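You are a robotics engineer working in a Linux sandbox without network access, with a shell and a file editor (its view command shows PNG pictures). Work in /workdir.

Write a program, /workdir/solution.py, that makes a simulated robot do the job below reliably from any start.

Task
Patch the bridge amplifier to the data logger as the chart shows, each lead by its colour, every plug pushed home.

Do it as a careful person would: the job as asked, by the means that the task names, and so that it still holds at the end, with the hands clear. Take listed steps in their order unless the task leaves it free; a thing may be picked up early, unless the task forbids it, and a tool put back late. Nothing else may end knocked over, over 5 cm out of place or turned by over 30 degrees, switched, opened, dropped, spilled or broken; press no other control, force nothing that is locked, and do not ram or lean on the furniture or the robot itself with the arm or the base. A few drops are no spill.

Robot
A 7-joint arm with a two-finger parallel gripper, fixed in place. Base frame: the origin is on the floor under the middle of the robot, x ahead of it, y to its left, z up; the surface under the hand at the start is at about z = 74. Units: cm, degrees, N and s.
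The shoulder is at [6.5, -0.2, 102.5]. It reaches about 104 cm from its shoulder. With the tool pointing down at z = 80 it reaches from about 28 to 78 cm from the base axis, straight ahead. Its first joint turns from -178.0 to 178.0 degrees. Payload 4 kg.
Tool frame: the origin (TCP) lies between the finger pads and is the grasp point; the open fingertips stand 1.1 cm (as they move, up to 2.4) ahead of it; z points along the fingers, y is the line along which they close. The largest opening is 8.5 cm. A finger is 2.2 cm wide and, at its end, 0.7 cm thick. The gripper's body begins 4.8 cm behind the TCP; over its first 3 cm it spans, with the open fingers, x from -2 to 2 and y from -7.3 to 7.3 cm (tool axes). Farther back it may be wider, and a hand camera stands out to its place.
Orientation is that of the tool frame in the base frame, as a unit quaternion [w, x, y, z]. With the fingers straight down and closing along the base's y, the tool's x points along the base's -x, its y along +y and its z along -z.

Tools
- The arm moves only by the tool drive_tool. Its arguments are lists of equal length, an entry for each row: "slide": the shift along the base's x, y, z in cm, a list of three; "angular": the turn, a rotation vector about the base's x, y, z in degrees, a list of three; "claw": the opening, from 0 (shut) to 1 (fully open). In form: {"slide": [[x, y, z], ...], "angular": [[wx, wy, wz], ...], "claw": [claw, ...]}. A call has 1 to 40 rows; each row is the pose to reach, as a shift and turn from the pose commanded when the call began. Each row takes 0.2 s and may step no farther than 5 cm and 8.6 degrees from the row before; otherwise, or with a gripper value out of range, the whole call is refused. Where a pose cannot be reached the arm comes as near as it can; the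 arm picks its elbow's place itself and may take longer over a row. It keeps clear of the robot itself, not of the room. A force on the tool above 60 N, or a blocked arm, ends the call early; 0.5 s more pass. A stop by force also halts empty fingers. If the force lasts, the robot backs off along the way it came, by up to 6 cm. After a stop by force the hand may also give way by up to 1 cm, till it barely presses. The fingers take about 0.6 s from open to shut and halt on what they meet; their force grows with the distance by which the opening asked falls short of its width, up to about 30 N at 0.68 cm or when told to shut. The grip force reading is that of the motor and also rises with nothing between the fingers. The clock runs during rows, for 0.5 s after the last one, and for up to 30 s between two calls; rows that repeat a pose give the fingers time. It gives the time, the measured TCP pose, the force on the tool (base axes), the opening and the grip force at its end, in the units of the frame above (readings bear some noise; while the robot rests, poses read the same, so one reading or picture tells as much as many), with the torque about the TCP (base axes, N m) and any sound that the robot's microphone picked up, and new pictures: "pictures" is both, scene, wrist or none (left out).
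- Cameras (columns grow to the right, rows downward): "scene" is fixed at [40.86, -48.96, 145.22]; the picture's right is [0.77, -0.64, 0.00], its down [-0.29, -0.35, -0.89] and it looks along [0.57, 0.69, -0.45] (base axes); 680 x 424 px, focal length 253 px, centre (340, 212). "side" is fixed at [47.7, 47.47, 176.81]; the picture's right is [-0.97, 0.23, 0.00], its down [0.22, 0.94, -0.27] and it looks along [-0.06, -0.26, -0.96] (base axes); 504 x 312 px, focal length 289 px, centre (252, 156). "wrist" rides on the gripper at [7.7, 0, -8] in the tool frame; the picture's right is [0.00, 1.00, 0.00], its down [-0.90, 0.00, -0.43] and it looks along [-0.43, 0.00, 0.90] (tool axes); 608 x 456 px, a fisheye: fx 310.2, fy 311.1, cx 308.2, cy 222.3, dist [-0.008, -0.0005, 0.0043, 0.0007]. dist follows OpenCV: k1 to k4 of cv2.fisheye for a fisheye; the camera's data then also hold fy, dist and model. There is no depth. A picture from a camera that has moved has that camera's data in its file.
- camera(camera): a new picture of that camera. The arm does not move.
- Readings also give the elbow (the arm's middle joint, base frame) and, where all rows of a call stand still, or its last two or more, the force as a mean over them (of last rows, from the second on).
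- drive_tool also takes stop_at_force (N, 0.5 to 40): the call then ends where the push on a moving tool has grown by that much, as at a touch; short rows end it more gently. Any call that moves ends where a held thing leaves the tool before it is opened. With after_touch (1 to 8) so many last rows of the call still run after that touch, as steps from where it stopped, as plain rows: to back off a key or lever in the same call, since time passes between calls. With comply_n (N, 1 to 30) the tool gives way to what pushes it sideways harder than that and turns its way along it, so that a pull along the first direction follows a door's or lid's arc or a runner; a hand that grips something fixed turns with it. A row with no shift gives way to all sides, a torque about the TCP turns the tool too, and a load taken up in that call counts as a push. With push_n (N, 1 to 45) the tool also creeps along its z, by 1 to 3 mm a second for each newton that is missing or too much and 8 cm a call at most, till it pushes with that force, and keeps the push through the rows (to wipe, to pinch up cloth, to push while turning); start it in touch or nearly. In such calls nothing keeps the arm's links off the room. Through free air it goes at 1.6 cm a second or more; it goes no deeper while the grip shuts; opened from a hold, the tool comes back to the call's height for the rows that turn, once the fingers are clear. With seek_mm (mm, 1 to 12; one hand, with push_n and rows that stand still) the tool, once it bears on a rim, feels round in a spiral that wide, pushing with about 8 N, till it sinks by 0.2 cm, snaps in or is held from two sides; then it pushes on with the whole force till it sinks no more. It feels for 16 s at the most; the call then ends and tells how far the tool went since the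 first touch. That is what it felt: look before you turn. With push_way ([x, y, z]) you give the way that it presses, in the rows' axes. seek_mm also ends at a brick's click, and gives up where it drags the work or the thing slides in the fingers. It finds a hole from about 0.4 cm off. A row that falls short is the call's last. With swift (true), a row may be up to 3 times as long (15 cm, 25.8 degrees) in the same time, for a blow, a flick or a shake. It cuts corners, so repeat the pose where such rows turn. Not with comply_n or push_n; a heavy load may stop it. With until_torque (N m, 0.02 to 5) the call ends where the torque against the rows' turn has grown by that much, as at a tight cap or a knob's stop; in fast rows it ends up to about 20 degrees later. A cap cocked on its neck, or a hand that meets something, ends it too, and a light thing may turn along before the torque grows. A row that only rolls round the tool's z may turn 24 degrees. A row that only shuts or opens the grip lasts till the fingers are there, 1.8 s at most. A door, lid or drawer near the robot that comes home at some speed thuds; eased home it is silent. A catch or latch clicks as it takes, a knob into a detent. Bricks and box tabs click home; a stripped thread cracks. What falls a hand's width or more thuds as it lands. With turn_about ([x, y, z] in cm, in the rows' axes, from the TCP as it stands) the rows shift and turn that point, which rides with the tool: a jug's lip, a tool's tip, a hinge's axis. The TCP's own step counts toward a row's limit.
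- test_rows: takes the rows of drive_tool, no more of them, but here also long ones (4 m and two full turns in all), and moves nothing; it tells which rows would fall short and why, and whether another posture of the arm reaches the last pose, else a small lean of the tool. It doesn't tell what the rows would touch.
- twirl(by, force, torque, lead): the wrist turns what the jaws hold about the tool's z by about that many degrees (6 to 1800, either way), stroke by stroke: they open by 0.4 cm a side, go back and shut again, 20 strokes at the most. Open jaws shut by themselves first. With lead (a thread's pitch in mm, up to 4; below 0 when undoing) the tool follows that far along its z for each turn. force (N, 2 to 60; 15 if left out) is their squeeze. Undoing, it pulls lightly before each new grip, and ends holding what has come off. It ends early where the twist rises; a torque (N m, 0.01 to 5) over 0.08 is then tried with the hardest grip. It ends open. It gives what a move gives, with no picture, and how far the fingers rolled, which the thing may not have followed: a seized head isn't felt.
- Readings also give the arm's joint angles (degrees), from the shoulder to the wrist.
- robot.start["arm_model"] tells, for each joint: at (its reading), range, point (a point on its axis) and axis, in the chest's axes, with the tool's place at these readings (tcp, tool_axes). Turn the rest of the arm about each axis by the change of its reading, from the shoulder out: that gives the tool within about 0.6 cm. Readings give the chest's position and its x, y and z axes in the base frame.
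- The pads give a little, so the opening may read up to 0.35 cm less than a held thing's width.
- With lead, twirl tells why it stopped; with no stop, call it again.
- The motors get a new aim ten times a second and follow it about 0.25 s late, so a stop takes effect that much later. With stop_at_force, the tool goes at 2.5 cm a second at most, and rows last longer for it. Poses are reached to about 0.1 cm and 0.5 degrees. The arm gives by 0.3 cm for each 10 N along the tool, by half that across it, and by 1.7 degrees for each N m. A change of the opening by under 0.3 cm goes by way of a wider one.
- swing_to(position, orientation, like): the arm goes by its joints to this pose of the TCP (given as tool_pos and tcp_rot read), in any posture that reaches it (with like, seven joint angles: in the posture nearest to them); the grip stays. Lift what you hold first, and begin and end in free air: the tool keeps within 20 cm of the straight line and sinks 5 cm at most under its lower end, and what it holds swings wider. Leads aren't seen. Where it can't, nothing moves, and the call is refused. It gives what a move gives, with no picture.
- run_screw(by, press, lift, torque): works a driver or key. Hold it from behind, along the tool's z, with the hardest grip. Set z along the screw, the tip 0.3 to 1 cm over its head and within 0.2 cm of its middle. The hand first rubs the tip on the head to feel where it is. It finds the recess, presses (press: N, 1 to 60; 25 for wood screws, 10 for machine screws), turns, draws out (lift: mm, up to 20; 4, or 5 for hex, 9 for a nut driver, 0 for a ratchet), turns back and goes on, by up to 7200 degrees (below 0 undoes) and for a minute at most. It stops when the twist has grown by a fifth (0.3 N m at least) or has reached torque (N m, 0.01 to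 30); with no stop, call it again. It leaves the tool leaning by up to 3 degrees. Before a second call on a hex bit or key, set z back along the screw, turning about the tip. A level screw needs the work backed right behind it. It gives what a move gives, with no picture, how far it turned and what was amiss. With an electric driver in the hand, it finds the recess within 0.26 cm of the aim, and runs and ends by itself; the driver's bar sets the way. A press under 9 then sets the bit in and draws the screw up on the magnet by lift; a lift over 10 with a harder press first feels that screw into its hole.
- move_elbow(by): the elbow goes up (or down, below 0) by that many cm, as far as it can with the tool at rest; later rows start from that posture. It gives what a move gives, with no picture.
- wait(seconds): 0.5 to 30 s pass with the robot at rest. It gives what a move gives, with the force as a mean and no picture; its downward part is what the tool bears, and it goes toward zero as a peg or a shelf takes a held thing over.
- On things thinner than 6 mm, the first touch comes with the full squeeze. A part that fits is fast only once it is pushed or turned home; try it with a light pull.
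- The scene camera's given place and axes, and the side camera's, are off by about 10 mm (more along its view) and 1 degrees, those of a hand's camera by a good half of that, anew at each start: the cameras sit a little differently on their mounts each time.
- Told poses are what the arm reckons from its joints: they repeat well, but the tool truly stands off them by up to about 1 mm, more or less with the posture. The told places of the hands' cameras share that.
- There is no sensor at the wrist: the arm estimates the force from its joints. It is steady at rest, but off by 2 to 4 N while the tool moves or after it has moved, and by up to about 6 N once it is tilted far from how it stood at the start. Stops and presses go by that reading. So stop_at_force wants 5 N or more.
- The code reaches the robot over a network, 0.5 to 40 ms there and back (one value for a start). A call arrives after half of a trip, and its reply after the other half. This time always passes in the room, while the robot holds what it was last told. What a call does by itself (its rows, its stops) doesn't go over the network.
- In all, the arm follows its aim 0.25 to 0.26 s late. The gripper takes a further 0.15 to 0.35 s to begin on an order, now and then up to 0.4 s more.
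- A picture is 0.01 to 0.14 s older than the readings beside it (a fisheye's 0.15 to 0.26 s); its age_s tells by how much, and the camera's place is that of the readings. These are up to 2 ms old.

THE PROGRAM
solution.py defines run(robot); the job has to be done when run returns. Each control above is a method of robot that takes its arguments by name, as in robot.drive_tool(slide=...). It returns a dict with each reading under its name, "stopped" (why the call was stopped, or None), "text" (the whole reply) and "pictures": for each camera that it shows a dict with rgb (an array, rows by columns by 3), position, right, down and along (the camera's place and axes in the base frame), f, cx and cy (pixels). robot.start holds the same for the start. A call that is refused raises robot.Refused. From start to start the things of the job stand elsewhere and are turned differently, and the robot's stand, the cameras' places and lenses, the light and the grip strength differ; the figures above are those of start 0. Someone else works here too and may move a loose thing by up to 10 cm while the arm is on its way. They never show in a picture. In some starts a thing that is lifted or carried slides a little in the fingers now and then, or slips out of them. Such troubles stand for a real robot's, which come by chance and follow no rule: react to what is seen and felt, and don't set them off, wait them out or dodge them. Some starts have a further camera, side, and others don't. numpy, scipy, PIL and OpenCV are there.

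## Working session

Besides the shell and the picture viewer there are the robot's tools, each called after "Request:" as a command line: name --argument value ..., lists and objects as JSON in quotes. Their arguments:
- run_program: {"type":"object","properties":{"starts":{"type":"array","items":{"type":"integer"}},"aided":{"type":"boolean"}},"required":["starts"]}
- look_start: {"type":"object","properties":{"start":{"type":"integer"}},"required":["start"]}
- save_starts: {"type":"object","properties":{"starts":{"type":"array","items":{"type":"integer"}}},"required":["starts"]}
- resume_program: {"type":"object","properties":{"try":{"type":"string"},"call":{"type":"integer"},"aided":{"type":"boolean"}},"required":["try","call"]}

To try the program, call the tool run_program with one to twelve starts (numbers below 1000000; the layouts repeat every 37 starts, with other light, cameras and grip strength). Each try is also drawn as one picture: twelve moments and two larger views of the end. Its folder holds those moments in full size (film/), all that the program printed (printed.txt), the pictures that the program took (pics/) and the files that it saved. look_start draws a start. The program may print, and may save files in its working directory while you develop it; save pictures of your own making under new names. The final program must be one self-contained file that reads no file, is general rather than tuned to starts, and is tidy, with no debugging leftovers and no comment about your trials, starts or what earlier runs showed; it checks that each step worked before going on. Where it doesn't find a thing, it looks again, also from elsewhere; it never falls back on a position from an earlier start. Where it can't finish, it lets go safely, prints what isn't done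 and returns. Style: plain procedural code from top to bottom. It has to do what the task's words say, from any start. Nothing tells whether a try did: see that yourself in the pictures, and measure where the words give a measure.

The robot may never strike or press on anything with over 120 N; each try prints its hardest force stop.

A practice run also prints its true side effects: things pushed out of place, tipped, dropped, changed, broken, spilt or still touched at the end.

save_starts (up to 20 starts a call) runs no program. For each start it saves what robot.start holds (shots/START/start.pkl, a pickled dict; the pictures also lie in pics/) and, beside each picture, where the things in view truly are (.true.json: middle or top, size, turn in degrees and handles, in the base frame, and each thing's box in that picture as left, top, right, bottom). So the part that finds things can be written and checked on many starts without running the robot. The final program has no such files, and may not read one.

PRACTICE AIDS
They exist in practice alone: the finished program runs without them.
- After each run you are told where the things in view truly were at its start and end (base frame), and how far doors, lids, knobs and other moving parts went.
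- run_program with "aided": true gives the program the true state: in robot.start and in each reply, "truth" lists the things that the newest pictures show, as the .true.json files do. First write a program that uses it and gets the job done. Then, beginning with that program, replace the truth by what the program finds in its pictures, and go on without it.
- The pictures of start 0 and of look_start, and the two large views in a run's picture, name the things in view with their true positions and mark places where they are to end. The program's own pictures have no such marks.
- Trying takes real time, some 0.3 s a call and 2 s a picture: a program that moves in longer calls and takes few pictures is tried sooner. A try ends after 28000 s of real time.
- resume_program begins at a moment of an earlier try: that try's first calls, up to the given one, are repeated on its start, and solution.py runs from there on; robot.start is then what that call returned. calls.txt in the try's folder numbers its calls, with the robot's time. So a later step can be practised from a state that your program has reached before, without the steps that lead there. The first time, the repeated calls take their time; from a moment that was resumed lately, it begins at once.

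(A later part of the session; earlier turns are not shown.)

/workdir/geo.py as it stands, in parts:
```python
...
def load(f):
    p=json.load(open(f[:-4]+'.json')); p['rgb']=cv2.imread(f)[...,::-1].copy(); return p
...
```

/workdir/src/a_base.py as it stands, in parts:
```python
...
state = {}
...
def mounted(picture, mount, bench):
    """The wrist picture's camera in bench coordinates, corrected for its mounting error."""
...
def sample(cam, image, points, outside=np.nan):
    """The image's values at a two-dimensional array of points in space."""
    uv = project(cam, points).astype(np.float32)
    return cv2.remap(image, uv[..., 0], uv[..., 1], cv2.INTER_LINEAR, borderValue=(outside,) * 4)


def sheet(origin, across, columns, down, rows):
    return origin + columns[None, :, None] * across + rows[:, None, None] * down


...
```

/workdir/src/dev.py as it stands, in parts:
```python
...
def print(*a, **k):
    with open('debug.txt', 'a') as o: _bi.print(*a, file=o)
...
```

Request:
run_program --starts '[2,16,18,28,29,31]' --aided true

```text
start 2: the program ran to its end; ended at 42 s after 12 calls; force stops 0; side effects: none; picture: runs/008_start2/film.png
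truly, at the start (base frame, cm): red lead middle [22.5, 59.0, 74.3]; red plug middle [24.5, 69.0, 74.7], turned 156.0 degrees; red plug middle [28.7, 67.1, 74.7], turned 156.0 degrees; green lead middle [40.2, 24.7, 74.5]; green plug middle [41.2, 34.7, 74.7], turned 161.0 degrees; green plug middle [45.6, 33.4, 74.7], turned 162.0 degrees; blue lead middle [7.4, 57.1, 74.3]; blue plug middle [16.1, 62.5, 74.7], turned 109.0 degrees; blue plug middle [17.6, 58.1, 74.7], turned 109.0 degrees; yellow lead middle [40.9, 33.2, 74.3]; yellow plug middle [41.5, 43.4, 74.7], turned 164.0 degrees; yellow plug middle [46.0, 42.1, 74.7], turned 163.0 degrees; white lead middle [55.6, 24.1, 74.3]; white plug middle [64.3, 29.6, 74.7], turned 109.0 degrees; white plug middle [65.7, 25.2, 74.7], turned 109.0 degrees; orange lead middle [24.6, 49.8, 74.3]
truly, at the end (base frame, cm): red lead middle [22.5, 59.0, 74.3]; red plug middle [24.5, 69.0, 74.7], turned 156.0 degrees; red plug middle [28.7, 67.1, 74.7], turned 156.0 degrees; green lead middle [40.2, 24.7, 74.5]; green plug middle [41.2, 34.7, 74.7], turned 161.0 degrees; green plug middle [45.6, 33.4, 74.7], turned 162.0 degrees; blue lead middle [7.4, 57.1, 74.3]; blue plug middle [16.1, 62.5, 74.7], turned 109.0 degrees; blue plug middle [17.6, 58.1, 74.7], turned 109.0 degrees; yellow lead middle [40.9, 33.2, 74.3]; yellow plug middle [41.5, 43.4, 74.7], turned 164.0 degrees; yellow plug middle [46.0, 42.1, 74.7], turned 163.0 degrees; white lead middle [55.6, 24.1, 74.3]; white plug middle [64.3, 29.6, 74.7], turned 109.0 degrees; white plug middle [65.7, 25.2, 74.7], turned 109.0 degrees; orange lead middle [24.6, 49.8, 74.3]

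start 16: the program ran to its end; ended at 36 s after 12 calls; force stops 0; side effects: none; picture: runs/008_start16/film.png
truly, at the start (base frame, cm): red lead middle [44.4, 32.1, 74.3]; red plug middle [54.5, 32.7, 74.7], turned 81.0 degrees; red plug middle [53.8, 28.2, 74.7], turned 81.0 degrees; green lead middle [33.4, -8.8, 74.3]; green plug middle [42.2, -3.8, 74.7], turned 106.0 degrees; green plug middle [43.5, -8.2, 74.7], turned 107.0 degrees; blue lead middle [37.2, 25.5, 74.3]; blue plug middle [47.3, 26.7, 74.7], turned 83.0 degrees; blue plug middle [46.8, 22.1, 74.7], turned 83.0 degrees; yellow lead middle [33.0, 2.5, 74.3]; yellow plug middle [42.5, 6.2, 74.7], turned 98.0 degrees; yellow plug middle [43.2, 1.6, 74.7], turned 98.0 degrees; white lead middle [38.7, -26.4, 74.3]; white plug middle [48.3, -23.1, 74.7], turned 96.0 degrees; white plug middle [48.8, -27.7, 74.7], turned 96.0 degrees; orange lead middle [31.8, 10.6, 74.3]
truly, at the end (base frame, cm): red lead middle [44.4, 32.1, 74.3]; red plug middle [54.5, 32.7, 74.7], turned 81.0 degrees; red plug middle [53.8, 28.2, 74.7], turned 81.0 degrees; green lead middle [33.4, -8.8, 74.3]; green plug middle [42.2, -3.8, 74.7], turned 106.0 degrees; green plug middle [43.5, -8.2, 74.7], turned 107.0 degrees; blue lead middle [37.2, 25.5, 74.3]; blue plug middle [47.3, 26.7, 74.7], turned 83.0 degrees; blue plug middle [46.8, 22.1, 74.7], turned 83.0 degrees; yellow lead middle [33.0, 2.5, 74.3]; yellow plug middle [42.5, 6.2, 74.7], turned 98.0 degrees; yellow plug middle [43.2, 1.6, 74.7], turned 98.0 degrees; white lead middle [38.7, -26.4, 74.3]; white plug middle [48.3, -23.1, 74.7], turned 96.0 degrees; white plug middle [48.8, -27.7, 74.7], turned 96.0 degrees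; orange lead middle [31.8, 10.6, 74.3]

start 18: the program ran to its end; ended at 38 s after 12 calls; force stops 0; side effects: none; picture: runs/008_start18/film.png
truly, at the start (base frame, cm): red lead middle [49.5, -14.5, 74.3]; red plug middle [59.1, -18.0, 74.7], turned 57.0 degrees; red plug middle [56.6, -21.9, 74.7], turned 57.0 degrees; green lead middle [34.2, -31.9, 74.3]; green plug middle [41.7, -38.8, 74.7], turned 34.0 degrees; green plug middle [37.9, -41.4, 74.7], turned 34.0 degrees; blue lead middle [62.4, -17.9, 74.3]; blue plug middle [70.7, -21.6, 74.7], turned 71.0 degrees; blue plug middle [69.2, -25.9, 74.7], turned 71.0 degrees; yellow lead middle [43.9, -20.3, 74.9]; yellow plug middle [46.7, -29.1, 74.7], turned -156.0 degrees; yellow plug middle [43.0, -30.3, 74.7], turned 172.0 degrees; white lead middle [21.2, -45.0, 74.3]; white plug middle [27.2, -53.4, 74.7], turned 19.0 degrees; white plug middle [22.8, -54.9, 74.7], turned 26.0 degrees; orange lead middle [41.4, -19.5, 74.3]
truly, at the end (base frame, cm): red lead middle [49.5, -14.5, 74.3]; red plug middle [59.1, -18.0, 74.7], turned 57.0 degrees; red plug middle [56.6, -21.9, 74.7], turned 57.0 degrees; green lead middle [34.2, -31.9, 74.3]; green plug middle [41.7, -38.8, 74.7], turned 34.0 degrees; green plug middle [37.9, -41.4, 74.7], turned 34.0 degrees; blue lead middle [62.4, -17.9, 74.3]; blue plug middle [70.7, -21.6, 74.7], turned 71.0 degrees; blue plug middle [69.2, -25.9, 74.7], turned 71.0 degrees; yellow lead middle [43.9, -20.3, 74.9]; yellow plug middle [46.7, -29.1, 74.7], turned -156.0 degrees; yellow plug middle [43.0, -30.3, 74.7], turned 172.0 degrees; white lead middle [21.2, -45.0, 74.3]; white plug middle [27.2, -53.4, 74.7], turned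 19.0 degrees; white plug middle [22.8, -54.9, 74.7], turned 26.0 degrees; orange lead middle [41.4, -19.5, 74.3]

start 28: the program ran to its end; ended at 37 s after 12 calls; force stops 0; side effects: none; picture: runs/008_start28/film.png
truly, at the start (base frame, cm): red lead middle [16.8, 32.9, 74.6]; red plug middle [23.9, 39.9, 74.7], turned -42.0 degrees; red plug middle [25.8, 35.8, 74.7], turned -79.0 degrees; green lead middle [39.9, 15.6, 74.4]; green plug middle [45.4, 23.6, 74.7], turned 139.0 degrees; green plug middle [48.9, 20.6, 74.7], turned 139.0 degrees; blue lead middle [25.6, 49.0, 74.3]; blue plug middle [28.3, 58.2, 74.7], turned 162.0 degrees; blue plug middle [32.7, 56.8, 74.7], turned 162.0 degrees; yellow lead middle [35.7, 21.7, 74.3]; yellow plug middle [37.8, 31.7, 74.7], turned 155.0 degrees; yellow plug middle [42.0, 29.8, 74.7], turned 155.0 degrees; white lead middle [61.5, 8.8, 74.3]; white plug middle [63.1, 18.9, 74.7], turned 158.0 degrees; white plug middle [67.4, 17.1, 74.7], turned 158.0 degrees; orange lead middle [21.4, 39.6, 74.3]
truly, at the end (base frame, cm): red lead middle [16.8, 32.9, 74.6]; red plug middle [23.9, 39.9, 74.7], turned -42.0 degrees; red plug middle [25.8, 35.8, 74.7], turned -79.0 degrees; green lead middle [39.9, 15.6, 74.4]; green plug middle [45.4, 23.6, 74.7], turned 139.0 degrees; green plug middle [48.9, 20.6, 74.7], turned 139.0 degrees; blue lead middle [25.6, 49.0, 74.3]; blue plug middle [28.3, 58.2, 74.7], turned 162.0 degrees; blue plug middle [32.7, 56.8, 74.7], turned 162.0 degrees; yellow lead middle [35.7, 21.7, 74.3]; yellow plug middle [37.8, 31.7, 74.7], turned 155.0 degrees; yellow plug middle [42.0, 29.8, 74.7], turned 155.0 degrees; white lead middle [61.5, 8.8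, 74.3]; white plug middle [63.1, 18.9, 74.7], turned 158.0 degrees; white plug middle [67.4, 17.1, 74.7], turned 158.0 degrees; orange lead middle [21.4, 39.6, 74.3]

start 29: the program ran to its end; ended at 36 s after 12 calls; force stops 0; side effects: none; picture: runs/008_start29/film.png
truly, at the start (base frame, cm): red lead middle [25.4, 46.7, 74.8]; red plug middle [26.3, 56.6, 74.7], turned 165.0 degrees; red plug middle [30.7, 55.4, 74.7], turned 165.0 degrees; green lead middle [39.5, 18.2, 74.3]; green plug middle [46.3, 25.7, 74.7], turned 125.0 degrees; green plug middle [48.9, 21.9, 74.7], turned 125.0 degrees; blue lead middle [18.7, 39.5, 74.3]; blue plug middle [25.6, 47.0, 74.7], turned 125.0 degrees; blue plug middle [28.2, 43.2, 74.7], turned 125.0 degrees; yellow lead middle [35.2, 26.0, 74.3]; yellow plug middle [41.5, 34.0, 74.7], turned 129.0 degrees; yellow plug middle [44.4, 30.4, 74.7], turned 129.0 degrees; white lead middle [57.1, 13.2, 74.3]; white plug middle [66.6, 17.0, 74.7], turned 101.0 degrees; white plug middle [67.2, 12.4, 74.7], turned 99.0 degrees; orange lead middle [27.0, 27.2, 74.3]
truly, at the end (base frame, cm): red lead middle [25.4, 46.7, 74.8]; red plug middle [26.3, 56.6, 74.7], turned 165.0 degrees; red plug middle [30.7, 55.4, 74.7], turned 165.0 degrees; green lead middle [39.5, 18.2, 74.3]; green plug middle [46.3, 25.7, 74.7], turned 125.0 degrees; green plug middle [48.9, 21.9, 74.7], turned 125.0 degrees; blue lead middle [18.7, 39.5, 74.3]; blue plug middle [25.6, 47.0, 74.7], turned 125.0 degrees; blue plug middle [28.2, 43.2, 74.7], turned 125.0 degrees; yellow lead middle [35.2, 26.0, 74.3]; yellow plug middle [41.5, 34.0, 74.7], turned 129.0 degrees; yellow plug middle [44.4, 30.4, 74.7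], turned 129.0 degrees; white lead middle [57.1, 13.2, 74.3]; white plug middle [66.6, 17.0, 74.7], turned 101.0 degrees; white plug middle [67.2, 12.4, 74.7], turned 99.0 degrees; orange lead middle [27.0, 27.2, 74.3]

start 31: the program ran to its end; ended at 37 s after 12 calls; force stops 0; side effects: none; picture: runs/008_start31/film.png
truly, at the start (base frame, cm): red lead middle [27.3, 18.8, 74.3]; red plug middle [37.0, 21.9, 74.7], turned 95.0 degrees; red plug middle [37.4, 17.3, 74.7], turned 95.0 degrees; green lead middle [30.9, -4.5, 74.3]; green plug middle [41.0, -3.4, 74.7], turned 86.0 degrees; green plug middle [40.5, -7.9, 74.7], turned 83.0 degrees; blue lead middle [45.2, 25.1, 74.3]; blue plug middle [51.7, 32.9, 74.7], turned 127.0 degrees; blue plug middle [54.4, 29.3, 74.7], turned 127.0 degrees; yellow lead middle [32.5, 2.1, 74.5]; yellow plug middle [42.0, 5.8, 74.7], turned 98.0 degrees; yellow plug middle [42.7, 1.3, 74.7], turned 97.0 degrees; white lead middle [26.4, -17.7, 74.3]; white plug middle [36.3, -15.2, 74.7], turned 91.0 degrees; white plug middle [36.3, -19.8, 74.7], turned 91.0 degrees; orange lead middle [39.5, 0.2, 74.3]
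truly, at the end (base frame, cm): red lead middle [27.3, 18.8, 74.3]; red plug middle [37.0, 21.9, 74.7], turned 95.0 degrees; red plug middle [37.4, 17.3, 74.7], turned 95.0 degrees; green lead middle [30.9, -4.5, 74.3]; green plug middle [41.0, -3.4, 74.7], turned 86.0 degrees; green plug middle [40.5, -7.9, 74.7], turned 83.0 degrees; blue lead middle [45.2, 25.1, 74.3]; blue plug middle [51.7, 32.9, 74.7], turned 127.0 degrees; blue plug middle [54.4, 29.3, 74.7], turned 127.0 degrees; yellow lead middle [32.5, 2.1, 74.5]; yellow plug middle [42.0, 5.8, 74.7], turned 98.0 degrees; yellow plug middle [42.7, 1.3, 74.7], turned 97.0 degrees; white lead middle [26.4, -17.7, 74.3]; white plug middle [36.3, -15.2, 74.7], turned 91.0 degrees; white plug middle [36.3, -19.8, 74.7], turned 91.0 degrees; orange lead middle [39.5, 0.2, 74.3]
```

```bash
cd /workdir; for s in 2 16 29 31; do head -4 runs/008_start$s/debug.txt | sed -e 's/F .* g 0//'; done; grep -h -A1 panels runs/008_*/debug.txt | grep -v '^--'
cat > dl.py <<'E'
import sys,pickle,glob,numpy as np,cv2,importlib.util,types
np.set_printoptions(suppress=True,precision=2,linewidth=160)
def src(parts=None):
    m=types.ModuleType('m')
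    for f in sorted(glob.glob('/workdir/src/[a-w]_*.py')): exec(compile(open(f).read(),f,'exec'),m.__dict__)
    return m
def log(run):
    L=[]
    with open(f'/workdir/runs/{run}/log.pkl','rb') as f:
        while True:
            try: L.append(pickle.load(f))
            except EOFError: break
    return L
def cams(m,run):
    L=log(run); st=L[-1]['state']; m.state.update(st)
    return {d['n']:dict(m.mounted(d['pictures']['wrist'],st['mount'],st['bench']),reply=d) for d in L if 'wrist' in d.get('pictures',{})}
def save(f,im): cv2.imwrite(f,np.nan_to_num(im).clip(0,255).astype('u1')[...,::-1] if im.ndim==3 else np.nan_to_num(im).clip(0,255).astype('u1'))
E
cat > t2.py <<'E'
from dl import *
m=src(); out=[]
for r in sorted(glob.glob('runs/00[78]_*')):
    try: C=cams(m,r[5:])
    except Exception as e: continue
    if len(C)<8: continue
    c=list(C.values())[-2]
    im=m.sample(c,c['rgb'],m.sheet(.7*m.Z,-m.Y,np.arange(-42,42,.14),-m.X,np.arange(-10,34,.14)),0)
    cv2.putText(im,r[5:],(4,14),0,.5,(255,255,0)); out.append(im)
save('v/a.png',np.vstack([np.hstack(out[i:i+3]) for i in range(0,12,3)]))
E
python3 t2.py
```

```text
  #1 drive 2.2s t 2.3 pos 4.97 24.02 103.51 ang 0.1 0.0 0.2  q 88 -8 -4 116 -1 72 89 
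  #2 drive 2.0s t 4.3 pos 3.84 48.47 115.55 ang 0.9 -1.8 52.1  q 89 -8 -3 116 -2 20 90 
  #3 swing 9.2s t 14.8 pos 3.80 48.50 115.57 ang 1.2 -1.6 52.0  q 115 -9 19 116 -166 -21 -105 
  #4 drive P 10.8s t 19.4 pos 26.59 29.52 110.01 ang 55.1 30.1 0.3  q 135 -30 45 117 -138 -63 -46 
  #1 drive 2.4s t 2.5 pos 28.57 -8.03 103.44 ang 0.0 -0.0 0.0  q -12 -8 7 116 1 72 -162 
  #2 drive 2.2s t 4.4 pos 51.94 -15.32 115.52 ang 9.8 48.8 -20.8  q -12 -8 7 116 -2 20 -158 
  #3 swing 8.3s t 13.2 pos 51.96 -15.35 115.49 ang 9.6 48.8 -20.7  q 18 -11 32 117 -161 -21 2 
  #4 drive P 6.6s t 15.7 pos 41.96 1.22 110.03 ang 1.6 30.1 0.2  q 25 -16 16 116 -170 -49 -10 
  #1 drive 2.3s t 2.2 pos 29.50 4.90 103.45 ang -0.1 0.1 0.0  q 100 -29 57 118 25 80 129 
  #2 drive 2.3s t 4.4 pos 46.18 26.16 119.42 ang -17.4 32.4 54.8  q 105 -33 57 117 38 23 115 
  #3 swing 9.1s t 14.2 pos 46.17 26.15 119.43 ang -17.7 32.6 55.0  q 105 -33 57 118 -141 -22 -65 
  #4 drive P 8.7s t 16.9 pos 32.78 24.09 110.04 ang 41.9 29.6 -0.1  q 116 -27 44 117 -142 -60 -41 
  #1 drive 2.5s t 2.8 pos 23.14 -16.73 103.49 ang 0.0 0.1 -0.1  q -40 -8 4 116 1 72 -136 
  #2 drive 2.5s t 4.7 pos 41.26 -33.23 115.55 ang 13.6 35.5 -40.6  q -39 -8 5 116 -2 21 -134 
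  #3 swing 7.7s t 13.5 pos 41.23 -33.22 115.56 ang 13.5 35.5 -40.5  q -8 -11 31 116 -161 -22 26 
  #4 drive P 8.3s t 17.4 pos 41.88 2.64 109.98 ang 4.4 30.2 0.0  q 28 -16 17 117 -170 -48 -10 
panels: 63 sightings of sockets, error 0.15 px
[53.44  2.82 74.12 -0.18] [ 0.19  0.   -0.78  0.53 -0.8  -0.36]
panels: 64 sightings of sockets, error 0.17 px
[ 50.69 -39.1   74.11 -44.67] [ 0.13  0.36  0.77 -0.65 -0.3   0.33]
panels: 68 sightings of sockets, error 0.29 px
[46.57 50.79 74.12 44.65] [-0.32 -0.26  0.22  0.35  0.   -0.48]
panels: 69 sightings of sockets, error 0.21 px
[46.31 36.22 74.11 44.69] [ 0.21  0.18 -0.03  0.18  0.07  0.49]
panels: 68 sightings of sockets, error 0.16 px
[46.16 36.44 74.01 45.36] [-0.47  0.29 -0.82  0.1  -0.65 -0.16]
panels: 67 sightings of sockets, error 0.17 px
[53.56  2.87 73.96  0.08] [ 0.35 -0.34  1.32  0.93 -0.02  0.03]
```

View /workdir/v/a.png

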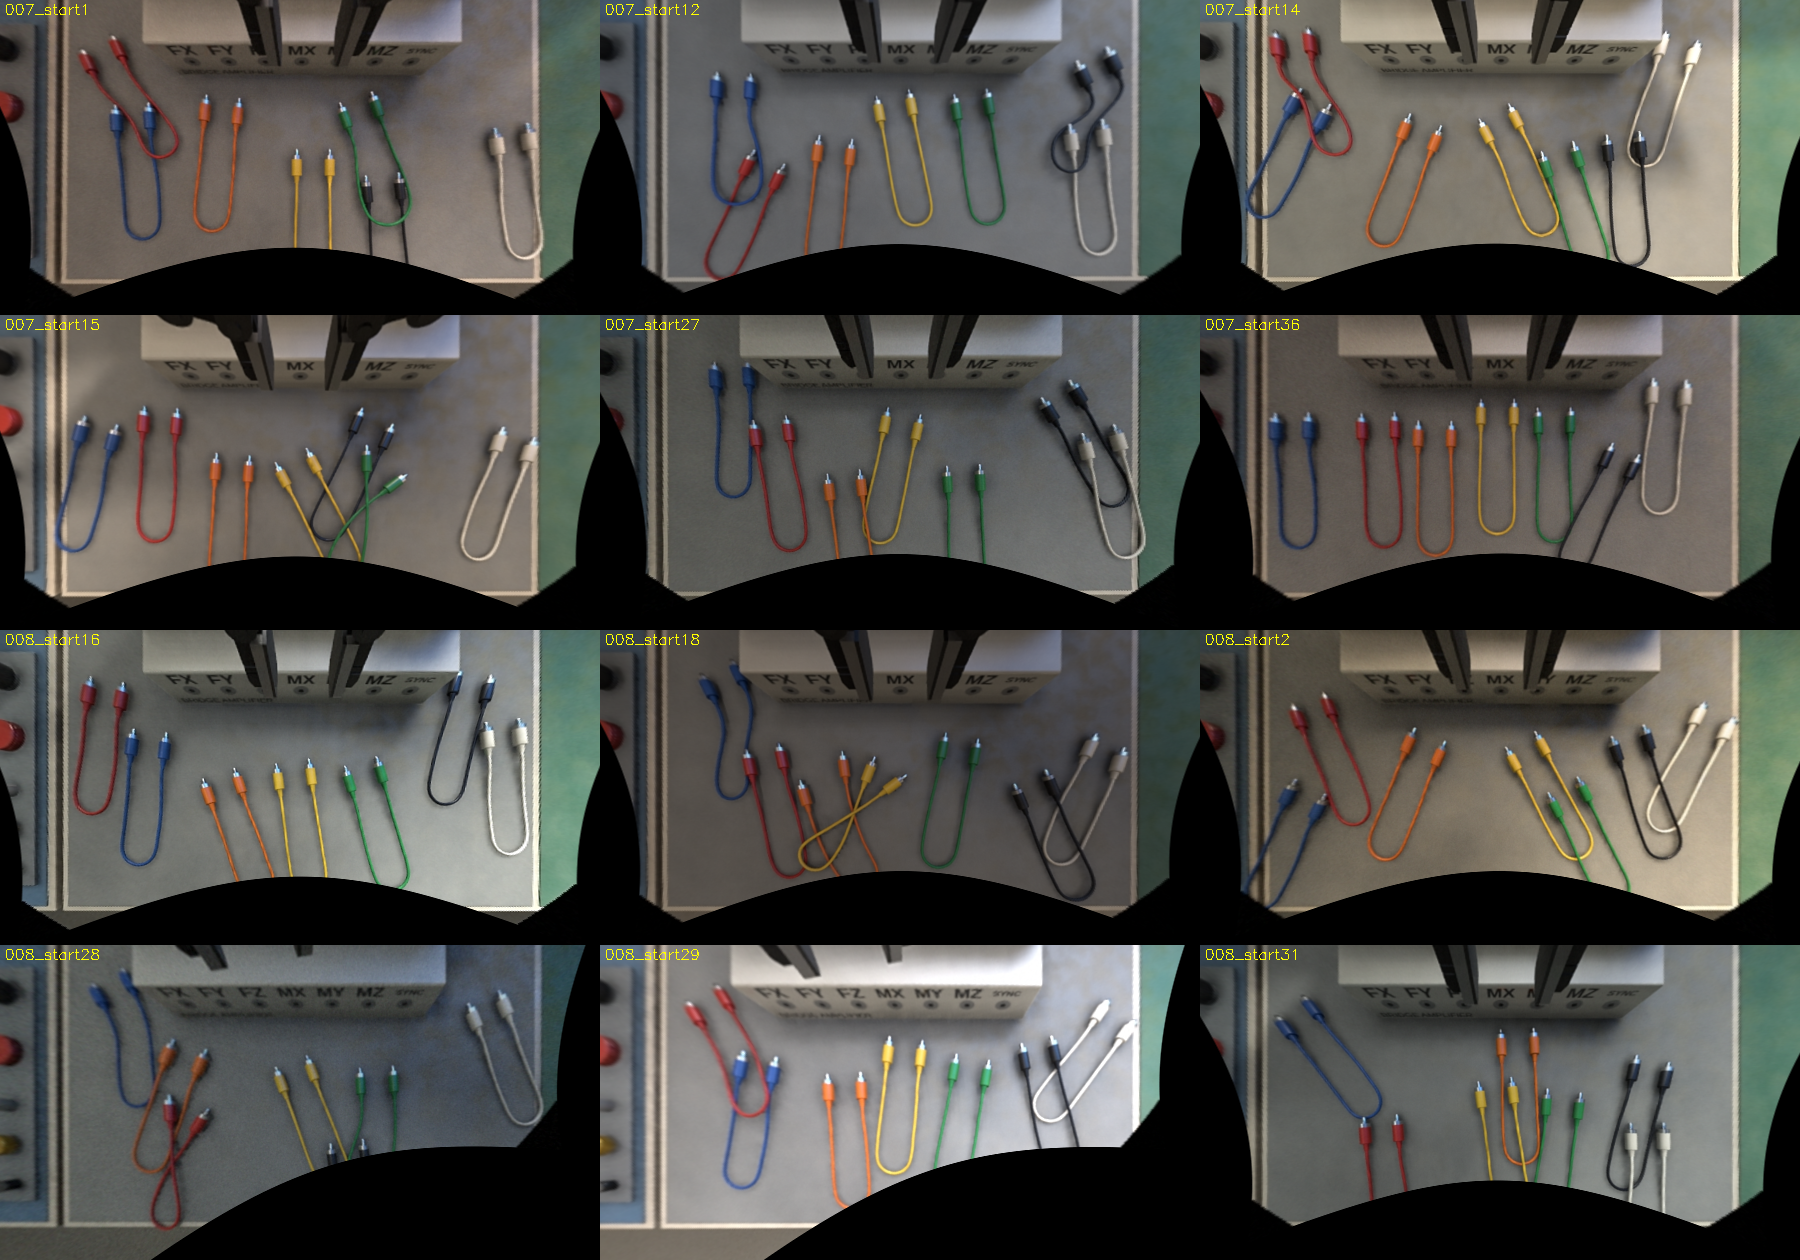

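```bash
cd /workdir; for s in 29 28 2 16; do echo $s; tail -n +5 runs/008_start$s/debug.txt | sed -e 's/F .* g 0//' | grep '#'; done; python3 -c "
import pickle
for s in (0,29): print(pickle.load(open(f'shots/{s}/start.pkl','rb'))['arm_model'])"
```

```text
29
  #5 drive P 6.8s t 19.6 pos -7.01 -0.04 27.03 ang -0.1 41.6 -0.2  q 145 -20 91 128 -109 -22 -62 
  #6 drive P 5.8s t 22.4 pos -5.60 2.82 22.50 ang -21.4 27.9 2.7  q 175 -44 92 115 -104 -65 -89 ['out of reach, approached as far as the arm can: row 4 (row 4']
  #7 drive P 6.4s t 25.1 pos -5.69 -3.23 24.47 ang 13.1 38.3 23.2  q 149 -80 68 108 -116 -64 -14 
  #8 drive P 7.1s t 27.3 pos -5.64 -9.14 22.50 ang 58.1 28.2 2.7  q 157 -79 67 89 -119 -90 30 
  #9 drive P 6.4s t 29.9 pos -5.67 -3.16 18.51 ang 17.2 18.5 5.8  q 162 -68 79 106 -111 -75 -27 
  #10 drive P 6.4s t 32.9 pos -8.62 -21.18 23.53 ang 16.3 9.0 9.0  q 153 -68 78 79 -120 -97 3 
  #11 drive P 5.6s t 34.8 pos -8.69 -3.18 23.50 ang 16.4 9.0 9.0  q 164 -62 78 96 -124 -86 -23 
  #12 drive P 4.8s t 36.4 pos -8.52 8.73 23.60 ang 16.2 9.1 9.0  q 176 -50 89 99 -133 -73 -30 ['out of reach, approached as far as the arm can: row 4 (row 4']
28
  #5 drive P 7.0s t 21.2 pos -7.02 0.08 27.00 ang -0.4 42.1 0.1  q 144 -11 100 129 -134 -10 -37 
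  #6 drive P 5.1s t 23.7 pos -5.27 3.27 22.18 ang -22.8 27.5 2.7  q 175 -40 95 116 -106 -62 -90 ['out of reach, approached as far as the arm can: row 4 (row 4']
  #7 drive P 4.8s t 26.2 pos -5.36 -2.71 24.14 ang 12.4 37.5 22.9  q 148 -76 70 110 -117 -61 -17 
  #8 drive P 4.9s t 28.5 pos -5.25 -8.75 22.16 ang 57.3 27.6 2.7  q 157 -77 69 90 -120 -87 28 
  #9 drive P 5.3s t 31.1 pos -5.32 -2.80 18.21 ang 16.1 18.2 5.4  q 162 -65 82 106 -112 -72 -28 
  #10 drive P 5.1s t 34.0 pos -8.28 -20.75 23.18 ang 15.4 8.4 8.6  q 153 -66 81 80 -121 -94 2 
  #11 drive P 4.9s t 35.9 pos -8.30 -2.74 23.15 ang 15.5 8.5 8.4  q 164 -60 80 96 -125 -84 -23 
  #12 drive P 4.3s t 37.4 pos -8.22 8.02 23.26 ang 15.5 8.4 8.3  q 176 -50 91 98 -133 -73 -30 ['out of reach, approached as far as the arm can: row 4 (row 4']
2
  #5 drive P 10.6s t 24.5 pos -7.01 -0.03 26.96 ang -0.2 42.1 0.1  q 67 17 14 110 -166 -12 -23 
  #6 drive P 6.9s t 27.6 pos -3.98 6.00 18.01 ang -40.4 15.3 0.4  q 65 42 2 70 -166 -60 -65 
  #7 drive P 7.3s t 30.2 pos -3.97 -0.06 19.98 ang -0.2 20.2 20.2  q 11 46 -56 85 -153 -43 -18 
  #8 drive P 6.0s t 32.4 pos -3.99 -6.04 17.97 ang 39.5 14.9 0.4  q 13 52 -59 75 -140 -62 15 
  #9 drive P 5.7s t 35.2 pos -3.96 -0.06 13.97 ang -0.5 5.2 0.3  q 32 52 -42 69 -143 -67 -31 
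  #10 drive P 5.7s t 38.1 pos -6.98 -18.11 18.99 ang -0.1 -4.7 0.3  q 17 53 -45 56 -146 -86 -9 
  #11 drive P 4.6s t 40.0 pos -6.99 -0.07 19.00 ang -0.0 -4.6 0.2  q 34 52 -44 58 -149 -85 -26 
  #12 drive P 5.1s t 41.9 pos -6.98 17.95 18.96 ang -0.2 -4.7 0.2  q 56 59 -42 41 -148 -92 -37 
16
  #5 drive P 6.3s t 18.1 pos -7.02 0.02 27.01 ang -0.2 41.9 0.2  q 22 -6 15 136 -142 -10 -42 
  #6 drive P 7.4s t 21.6 pos -4.06 6.07 18.05 ang -39.8 15.0 0.2  q 17 22 -3 106 -160 -46 -74 
  #7 drive P 7.6s t 24.4 pos -4.08 0.04 20.03 ang 0.4 20.1 20.0  q -58 29 -62 116 -172 -30 0 
  #8 drive P 5.7s t 26.7 pos -4.02 -5.99 18.04 ang 40.2 14.9 0.2  q -57 36 -67 108 -147 -47 18 
  #9 drive P 6.8s t 29.3 pos -4.01 -0.01 14.08 ang 0.2 5.2 -0.1  q -26 32 -43 107 -148 -47 -33 
  #10 drive P 5.6s t 32.3 pos -7.05 -17.96 19.06 ang 0.3 -4.9 0.2  q -49 34 -46 94 -154 -69 -4 
  #11 drive P 5.2s t 34.2 pos -7.01 0.05 19.04 ang 0.2 -5.0 0.1  q -28 32 -47 98 -157 -66 -27 
  #12 drive P 4.8s t 36.1 pos -7.02 18.04 19.05 ang 0.2 -5.0 0.1  q -2 37 -45 89 -156 -69 -48 
{'at': [62.79, 16.13, -0.09, 80.02, 0.02, 83.83, 117.11], 'range': [[-175.0, 175.0], [-126.0, 126.0], [-175.0, 175.0], [2.0, 145.0], [-175.0, 175.0], [-117.0, 117.0], [-175.0, 175.0]], 'point': [[6.0, 0.0, -12.84], [6.48, -0.25, 0.0], [9.72, 4.66, 20.21], [11.82, 10.15, 40.42], [20.7, 28.88, 38.19], [25.49, 38.26, 37.06], [25.47, 38.28, 20.31]], 'axis': [[0.0, 0.0, 1.0], [-0.8894, 0.4572, 0.0], [-0.127, -0.247, -0.9606], [-0.89, 0.4559, 0.0004], [-0.4532, -0.8849, 0.107], [-0.89, 0.4559, 0.0001], [-0.0001, -0.0005, 1.0]], 'slides': [False, False, False, False, False, False, False], 'tcp': [25.47, 38.29, 6.11], 'tool_axes': [[-1.0, 0.0003, -0.0001], [0.0003, 1.0, 0.0005], [0.0001, 0.0005, -1.0]]}
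{'at': [115.29, -23.43, 72.94, 88.36, 22.5, 98.17, 139.61], 'range': [[-175.0, 175.0], [-126.0, 126.0], [-175.0, 175.0], [2.0, 145.0], [-175.0, 175.0], [-117.0, 117.0], [-175.0, 175.0]], 'point': [[6.0, 0.0, -12.84], [6.49, 0.23, 0.0], [10.63, -7.06, 19.3], [13.8, -14.2, 38.85], [29.11, -0.41, 42.07], [37.08, 6.39, 43.58], [37.07, 6.43, 26.84]], 'axis': [[0.0, 0.0, 1.0], [-0.9042, -0.4271, 0.0], [-0.1698, 0.3595, -0.9176], [-0.6399, 0.6679, 0.3801], [-0.754, -0.6411, -0.1429], [-0.6479, 0.7617, 0.0015], [0.0004, -0.0016, 1.0]], 'slides': [False, False, False, False, False, False, False], 'tcp': [37.06, 6.46, 12.63], 'tool_axes': [[-1.0, 0.0, 0.0004], [0.0, 1.0, 0.0016], [-0.0004, 0.0016, -1.0]]}
```

```bash
cd /workdir; ls; ls src; cat src/a_base.py; cat src/b_panel.py
```

```text
ba0.pkl
ba0.py
ba1.pkl
ba1.py
dl.py
find1.py
geo.py
mont.py
pics
runs
shots
solution.py
src
start0
t1.py
t2.py
up.py
v
xl.py
a_base.py
b_panel.py
dev.py
x_collect.py
"""Patch the bridge amplifier to the data logger as the chart shows.

Lengths are in cm and angles in degrees. "Bench" coordinates have their origin on the bench top
under the amplifier's middle socket: x into the panels, y to the left, z up.
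"""
import cv2
import numpy as np
from scipy.optimize import least_squares, linear_sum_assignment
from scipy.spatial.transform import Rotation

# The two panels: socket pitch, and each row's set-back and height over the bench.
BENCH_Z = 74.0
PITCH = 4.59
ROWS = {"amplifier": (0.0, 3.4), "logger": (5.51, 10.21)}
SOCKETS = {(row, k): np.array([back, (3 - k) * PITCH, up])
           for row, (back, up) in ROWS.items() for k in range(7)}

WRIST_TO_TCP = 31.0

X, Y, Z = np.eye(3)

# What the program has learnt of this start, and what the arm was last told.
state = {}


# ---------------------------------------------------------------- geometry

def heading(yaw, rise=0.0):
    yaw, rise = np.radians(yaw), np.radians(rise)
    return np.array([np.cos(yaw) * np.cos(rise), np.sin(yaw) * np.cos(rise), np.sin(rise)])


def wrap(angle):
    return (angle + 180.0) % 360.0 - 180.0


def hand(yaw, lean=0.0, roll=0.0):
    """Fingers down and leaning towards `yaw`, the camera behind them."""
    return (Rotation.from_euler("ZYX", [yaw, -lean, roll], degrees=True)
            * Rotation.from_euler("y", 180, degrees=True))


def bench_axes(bench):
    return Rotation.from_euler("z", bench[3], degrees=True)


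def mounted(picture, mount, bench):
    """The wrist picture's camera in bench coordinates, corrected for its mounting error."""
    u, _, v = np.linalg.svd(np.array([picture[k] for k in ("right", "down", "along")], float))
    axes = u @ v
    place = np.asarray(picture["position"]) + mount[:3] @ axes
    axes = Rotation.from_rotvec(mount[3:], degrees=True).as_matrix() @ axes
    turn = bench_axes(bench).as_matrix()
    return dict(picture, place=(place - bench[:3]) @ turn, axes=axes @ turn)


def camera_of(reply):
    return mounted(reply["pictures"]["wrist"], state["mount"], state["bench"])


def project(cam, points):
    c = (points - cam["place"]) @ cam["axes"].T
    r = np.hypot(c[..., 0], c[..., 1]) + 1e-9
    t = np.arctan2(r, c[..., 2])
    scale = t * np.polyval([*cam["dist"][::-1], 1.0], t * t) / r
    return np.stack([cam["cx"] + cam["f"] * scale * c[..., 0],
                     cam["cy"] + cam["fy"] * scale * c[..., 1]], -1)


def sample(cam, image, points, outside=np.nan):
    """The image's values at a two-dimensional array of points in space."""
    uv = project(cam, points).astype(np.float32)
    return cv2.remap(image, uv[..., 0], uv[..., 1], cv2.INTER_LINEAR, borderValue=(outside,) * 4)


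def sheet(origin, across, columns, down, rows):
    return origin + columns[None, :, None] * across + rows[:, None, None] * down


def grey(cam):
    return cam["rgb"].astype(np.float32).mean(2)


# ---------------------------------------------------------------- motion

def tool_pose(reply):
    w, x, y, z = reply["tcp_rot"]
    back = bench_axes(state["bench"]).inv()
    return (back.apply(np.array(reply["tool_pos"]) - state["bench"][:3]),
            back * Rotation.from_quat([x, y, z, w]))


def set_bench(bench):
    """Change the bench frame, carrying the commanded pose over into it."""
    old, new = state["bench"], np.array(bench, float)
    turn = bench_axes(new).inv() * bench_axes(old)
    state["place"] = turn.apply(state["place"]) + bench_axes(new).inv().apply(old[:3] - new[:3])
    state["turn"] = turn * state["turn"]
    state["bench"] = new


def leg(place=None, turn=None, claw=None, step=4.0, stay=0):
    """A straight piece of a move: where to, cm a row, and rows of rest at its end."""
    return place, turn, claw, step, stay


def drive(robot, *legs, **options):
    """Run the legs in as few calls as they fit in; a stop ends the move."""
    place, turn, claw = state["place"], state["turn"], state["claw"]
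    rows = []
    for to, to_turn, to_claw, step, stay in legs:
        shift = np.zeros(3) if to is None else np.asarray(to, float) - place
        spin = np.zeros(3) if to_turn is None else (to_turn * turn.inv()).as_rotvec(degrees=True)
        claw = claw if to_claw is None else to_claw
        count = int(np.ceil(max(np.linalg.norm(shift) / step, np.linalg.norm(spin) / 8.0, 1.0)))
        for share in [*np.arange(1, count + 1) / count, *[1.0] * stay]:
            rows.append((place + share * shift,
                         Rotation.from_rotvec(share * spin, degrees=True) * turn, claw))
        place, turn, _ = rows[-1]
    out = bench_axes(state["bench"])
    pictures = options.pop("pictures", "none")
    while True:
        count = 0
        while count < min(40, len(rows)) and (rows[count][1] * state["turn"].inv()).magnitude() < 2.8:
            count += 1
        part, rows = rows[:count], rows[count:]
        reply = robot.drive_tool(
            slide=[out.apply(p - state["place"]).tolist() for p, _, _ in part],
            angular=[out.apply((t * state["turn"].inv()).as_rotvec(degrees=True)).tolist()
                     for _, t, _ in part],
            claw=[float(c) for _, _, c in part], pictures="none" if rows else pictures, **options)
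        state["place"], state["turn"], state["claw"] = part[-1]
        state["reply"] = reply
        if reply["stopped"]:
            state["place"], state["turn"] = tool_pose(reply)
        if reply["stopped"] or not rows:
            return reply


def look(robot, *legs):
    """Move, let the arm settle, and take a wrist picture."""
    reply = drive(robot, *legs, leg(stay=1), pictures="wrist")
    if "wrist" not in reply["pictures"]:
        reply = drive(robot, leg(), pictures="wrist")
    return camera_of(reply)


def free_wrist(robot):
    """Turn the wrist over, so that its last joint works in mid-range instead of at its limit."""
    shoulder = np.array([6.0, 0.0, 102.5])
    outward = (state["place"] - shoulder) * [1, 1, 0]
    outward /= np.linalg.norm(outward)
    wrist = shoulder + 24 * outward + 32 * Z
    reply = drive(robot, leg(wrist + WRIST_TO_TCP * state["turn"].apply(Z), claw=1))
    for _ in range(6):
        joints = list(reply["joint angles"])
        if joints[5] < 0 and abs(joints[4]) > 90:
            return True
        if abs(joints[5]) < 30:
            joints[4:] = [max(joints[4] - 180, -140), -joints[5], wrap(joints[6] + 180)]
            try:
                reply = robot.swing_to(position=reply["tool_pos"], orientation=reply["tcp_rot"], like=joints)
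                state["place"], state["turn"] = tool_pose(reply)
                return True
            except robot.Refused:
                wrist = wrist + 3 * Z
        forearm = wrist - reply["elbow"]
        bend = Rotation.align_vectors([forearm], [state["turn"].apply(Z)])[0].as_rotvec(degrees=True)
        turn = Rotation.from_rotvec(bend * (1 - 20 / np.linalg.norm(bend)), degrees=True) * state["turn"]
        reply = drive(robot, leg(wrist + WRIST_TO_TCP * turn.apply(Z), turn))
    return False


# ---------------------------------------------------------------- the panels

def search_panels(picture):
    """Rough bench frame from the regular pattern of sockets and labels, and its score (up to 1)."""
    cam = mounted(picture, np.zeros(6), np.array([0, 0, BENCH_Z, 0]))
    light = np.log(cv2.GaussianBlur(grey(cam), (0, 0), 1.3) + 8)
    cell, margin = 0.5, 44
    xs, ys = np.arange(-40, 115, cell), np.arange(-115, 115, cell)
    bands = [(back, sign, sample(cam, light, sheet((up + above) * Z, Y, ys, X, xs)))
             for (back, up), sign in zip(ROWS.values(), (-1, 1)) for above in (0.0, 2.2)]
    best = (0.0, None)
    for yaw in range(-120, 121, 3):
        ahead, left = heading(yaw)[:2] / cell, heading(yaw + 90)[:2] / cell
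        total = 0
        for back, sign, band in bands:
            beside = [cv2.warpAffine(band, np.float32([[1, 0, d[1]], [0, 1, d[0]]]), band.shape[::-1],
                                     borderValue=np.nan) for d in (left * PITCH / 2, -left * PITCH / 2)]
            mark = np.minimum(sign * (band - beside[0]), sign * (band - beside[1]))
            mark = np.nan_to_num(np.clip(mark / 0.15, -0.7, 1))
            for k in range(-3, 4):
                i, j = np.round(back * ahead + k * PITCH * left).astype(int)
                total = total + mark[margin + i:len(xs) - margin + i, margin + j:len(ys) - margin + j] / 28
        i, j = np.unravel_index(total.argmax(), total.shape)
        if total[i, j] > best[0]:
            best = (total[i, j], np.array([xs[i + margin], ys[j + margin], BENCH_Z, yaw]))
    return best


def measure_socket(cam, socket, reach):
    """The pixel of an empty socket's middle, if it shows within `reach` of where it should."""
    cell, half = 0.05, 22
    radius = np.hypot(*np.mgrid[-half:half + 1, -half:half + 1]) * cell
    ring, panel = (0.3, 0.5) if socket[0] == "amplifier" else (0.4, 0.1)
    pattern = np.where(radius < 0.3, 0.05, np.where(radius < 0.95, ring, panel))
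    pattern = cv2.GaussianBlur(pattern.astype(np.float32), (0, 0), 1.2)
    span = np.arange(-half - int(reach / cell), half + int(reach / cell) + 1) * cell
    patch = sample(cam, grey(cam), sheet(SOCKETS[socket], Y, span, Z, span), 0.0)
    fit = cv2.matchTemplate(patch, pattern, cv2.TM_CCOEFF_NORMED)
    i, j = np.unravel_index(fit.argmax(), fit.shape)
    if fit[i, j] < 0.75 or min(i, j) == 0 or max(i, j) == len(fit) - 1:
        return None
    dy, dz = [0.5 * (a - c) / (a - 2 * b + c) for a, b, c in (fit[i, j - 1:j + 2], fit[i - 1:i + 2, j])]
    return project(cam, SOCKETS[socket] + (span[j + half] + dy * cell) * Y + (span[i + half] + dz * cell) * Z)


def fit_panels(pictures, reach):
    """Fit the bench frame and the camera's mounting to the sockets seen; their number and error."""
    seen = []
    for picture in pictures:
        cam = mounted(picture, state["mount"], state["bench"])
        found = [(SOCKETS[s], measure_socket(cam, s, reach)) for s in SOCKETS]
        found = [pair for pair in found if pair[1] is not None]
        if found:
            seen.append((picture, *map(np.array, zip(*found))))
    count = sum(len(points) for _, points, _ in seen)
    if count < 6:
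        return count, np.inf

    def misfit(v):
        errors = [(project(mounted(picture, v[:6], v[6:]), points) - pixels).ravel()
                  for picture, points, pixels in seen]
        return np.concatenate([*errors, 0.5 * v[:6], [v[8] - BENCH_Z]])

    fit = least_squares(misfit, np.r_[state["mount"], state["bench"]], loss="soft_l1", f_scale=0.5)
    state["mount"] = fit.x[:6]
    set_bench(fit.x[6:])
    return count, np.median(np.abs(fit.fun))


def round_to(bearing):
    """Legs round the robot's base to a high view along that bearing (bench frame = base frame)."""
    now = np.degrees(np.arctan2(state["place"][1], state["place"][0] - 6))
    bearings = np.linspace(now, bearing, 2 + int(abs(bearing - now) / 25))
    return [leg(np.array([6.0, 0.0, 110.0]) + 36 * heading(b), hand(b, 30)) for b in bearings]


def find_panels(robot):
    """Find the instruments and calibrate the wrist camera on them; the picture that shows the chart."""
    score, guess = search_panels(robot.start["pictures"]["wrist"])
    bearings = [np.degrees(np.arctan2(guess[1], guess[0] - 6))] if score > 0.6 else []
    free_wrist(robot)
    for bearing in bearings + [25, -30, 75, -75]:
        set_bench(np.zeros(4))
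        state["mount"] = np.zeros(6)
        score, guess = search_panels(look(robot, *round_to(bearing)))
        if score < 0.6:
            continue
        set_bench(guess)
        pictures = [look(robot, leg([-7, 0, 27], hand(0, 42)))]
        score, guess = search_panels(pictures[0])
        if score < 0.6:
            continue
        set_bench(guess)
        if fit_panels(pictures, 1.8)[0] < 8 or fit_panels(pictures, 0.8)[0] < 13:
            continue
        for place, turn in (([-4, 6, 18], hand(-40, 15)), ([-4, 0, 20], hand(0, 20, 20)),
                            ([-4, -6, 18], hand(40, 15)), ([-4, 0, 14], hand(0, 5))):
            pictures.append(look(robot, leg(place, turn)))
            fit_panels(pictures, 1.2)
        count, error = fit_panels(pictures, 0.4)
        print(f"panels: {count} sightings of sockets, error {error:.2f} px")
        if count >= 40 and error < 0.5:
            return mounted(pictures[0], state["mount"], state["bench"])
    return None
```

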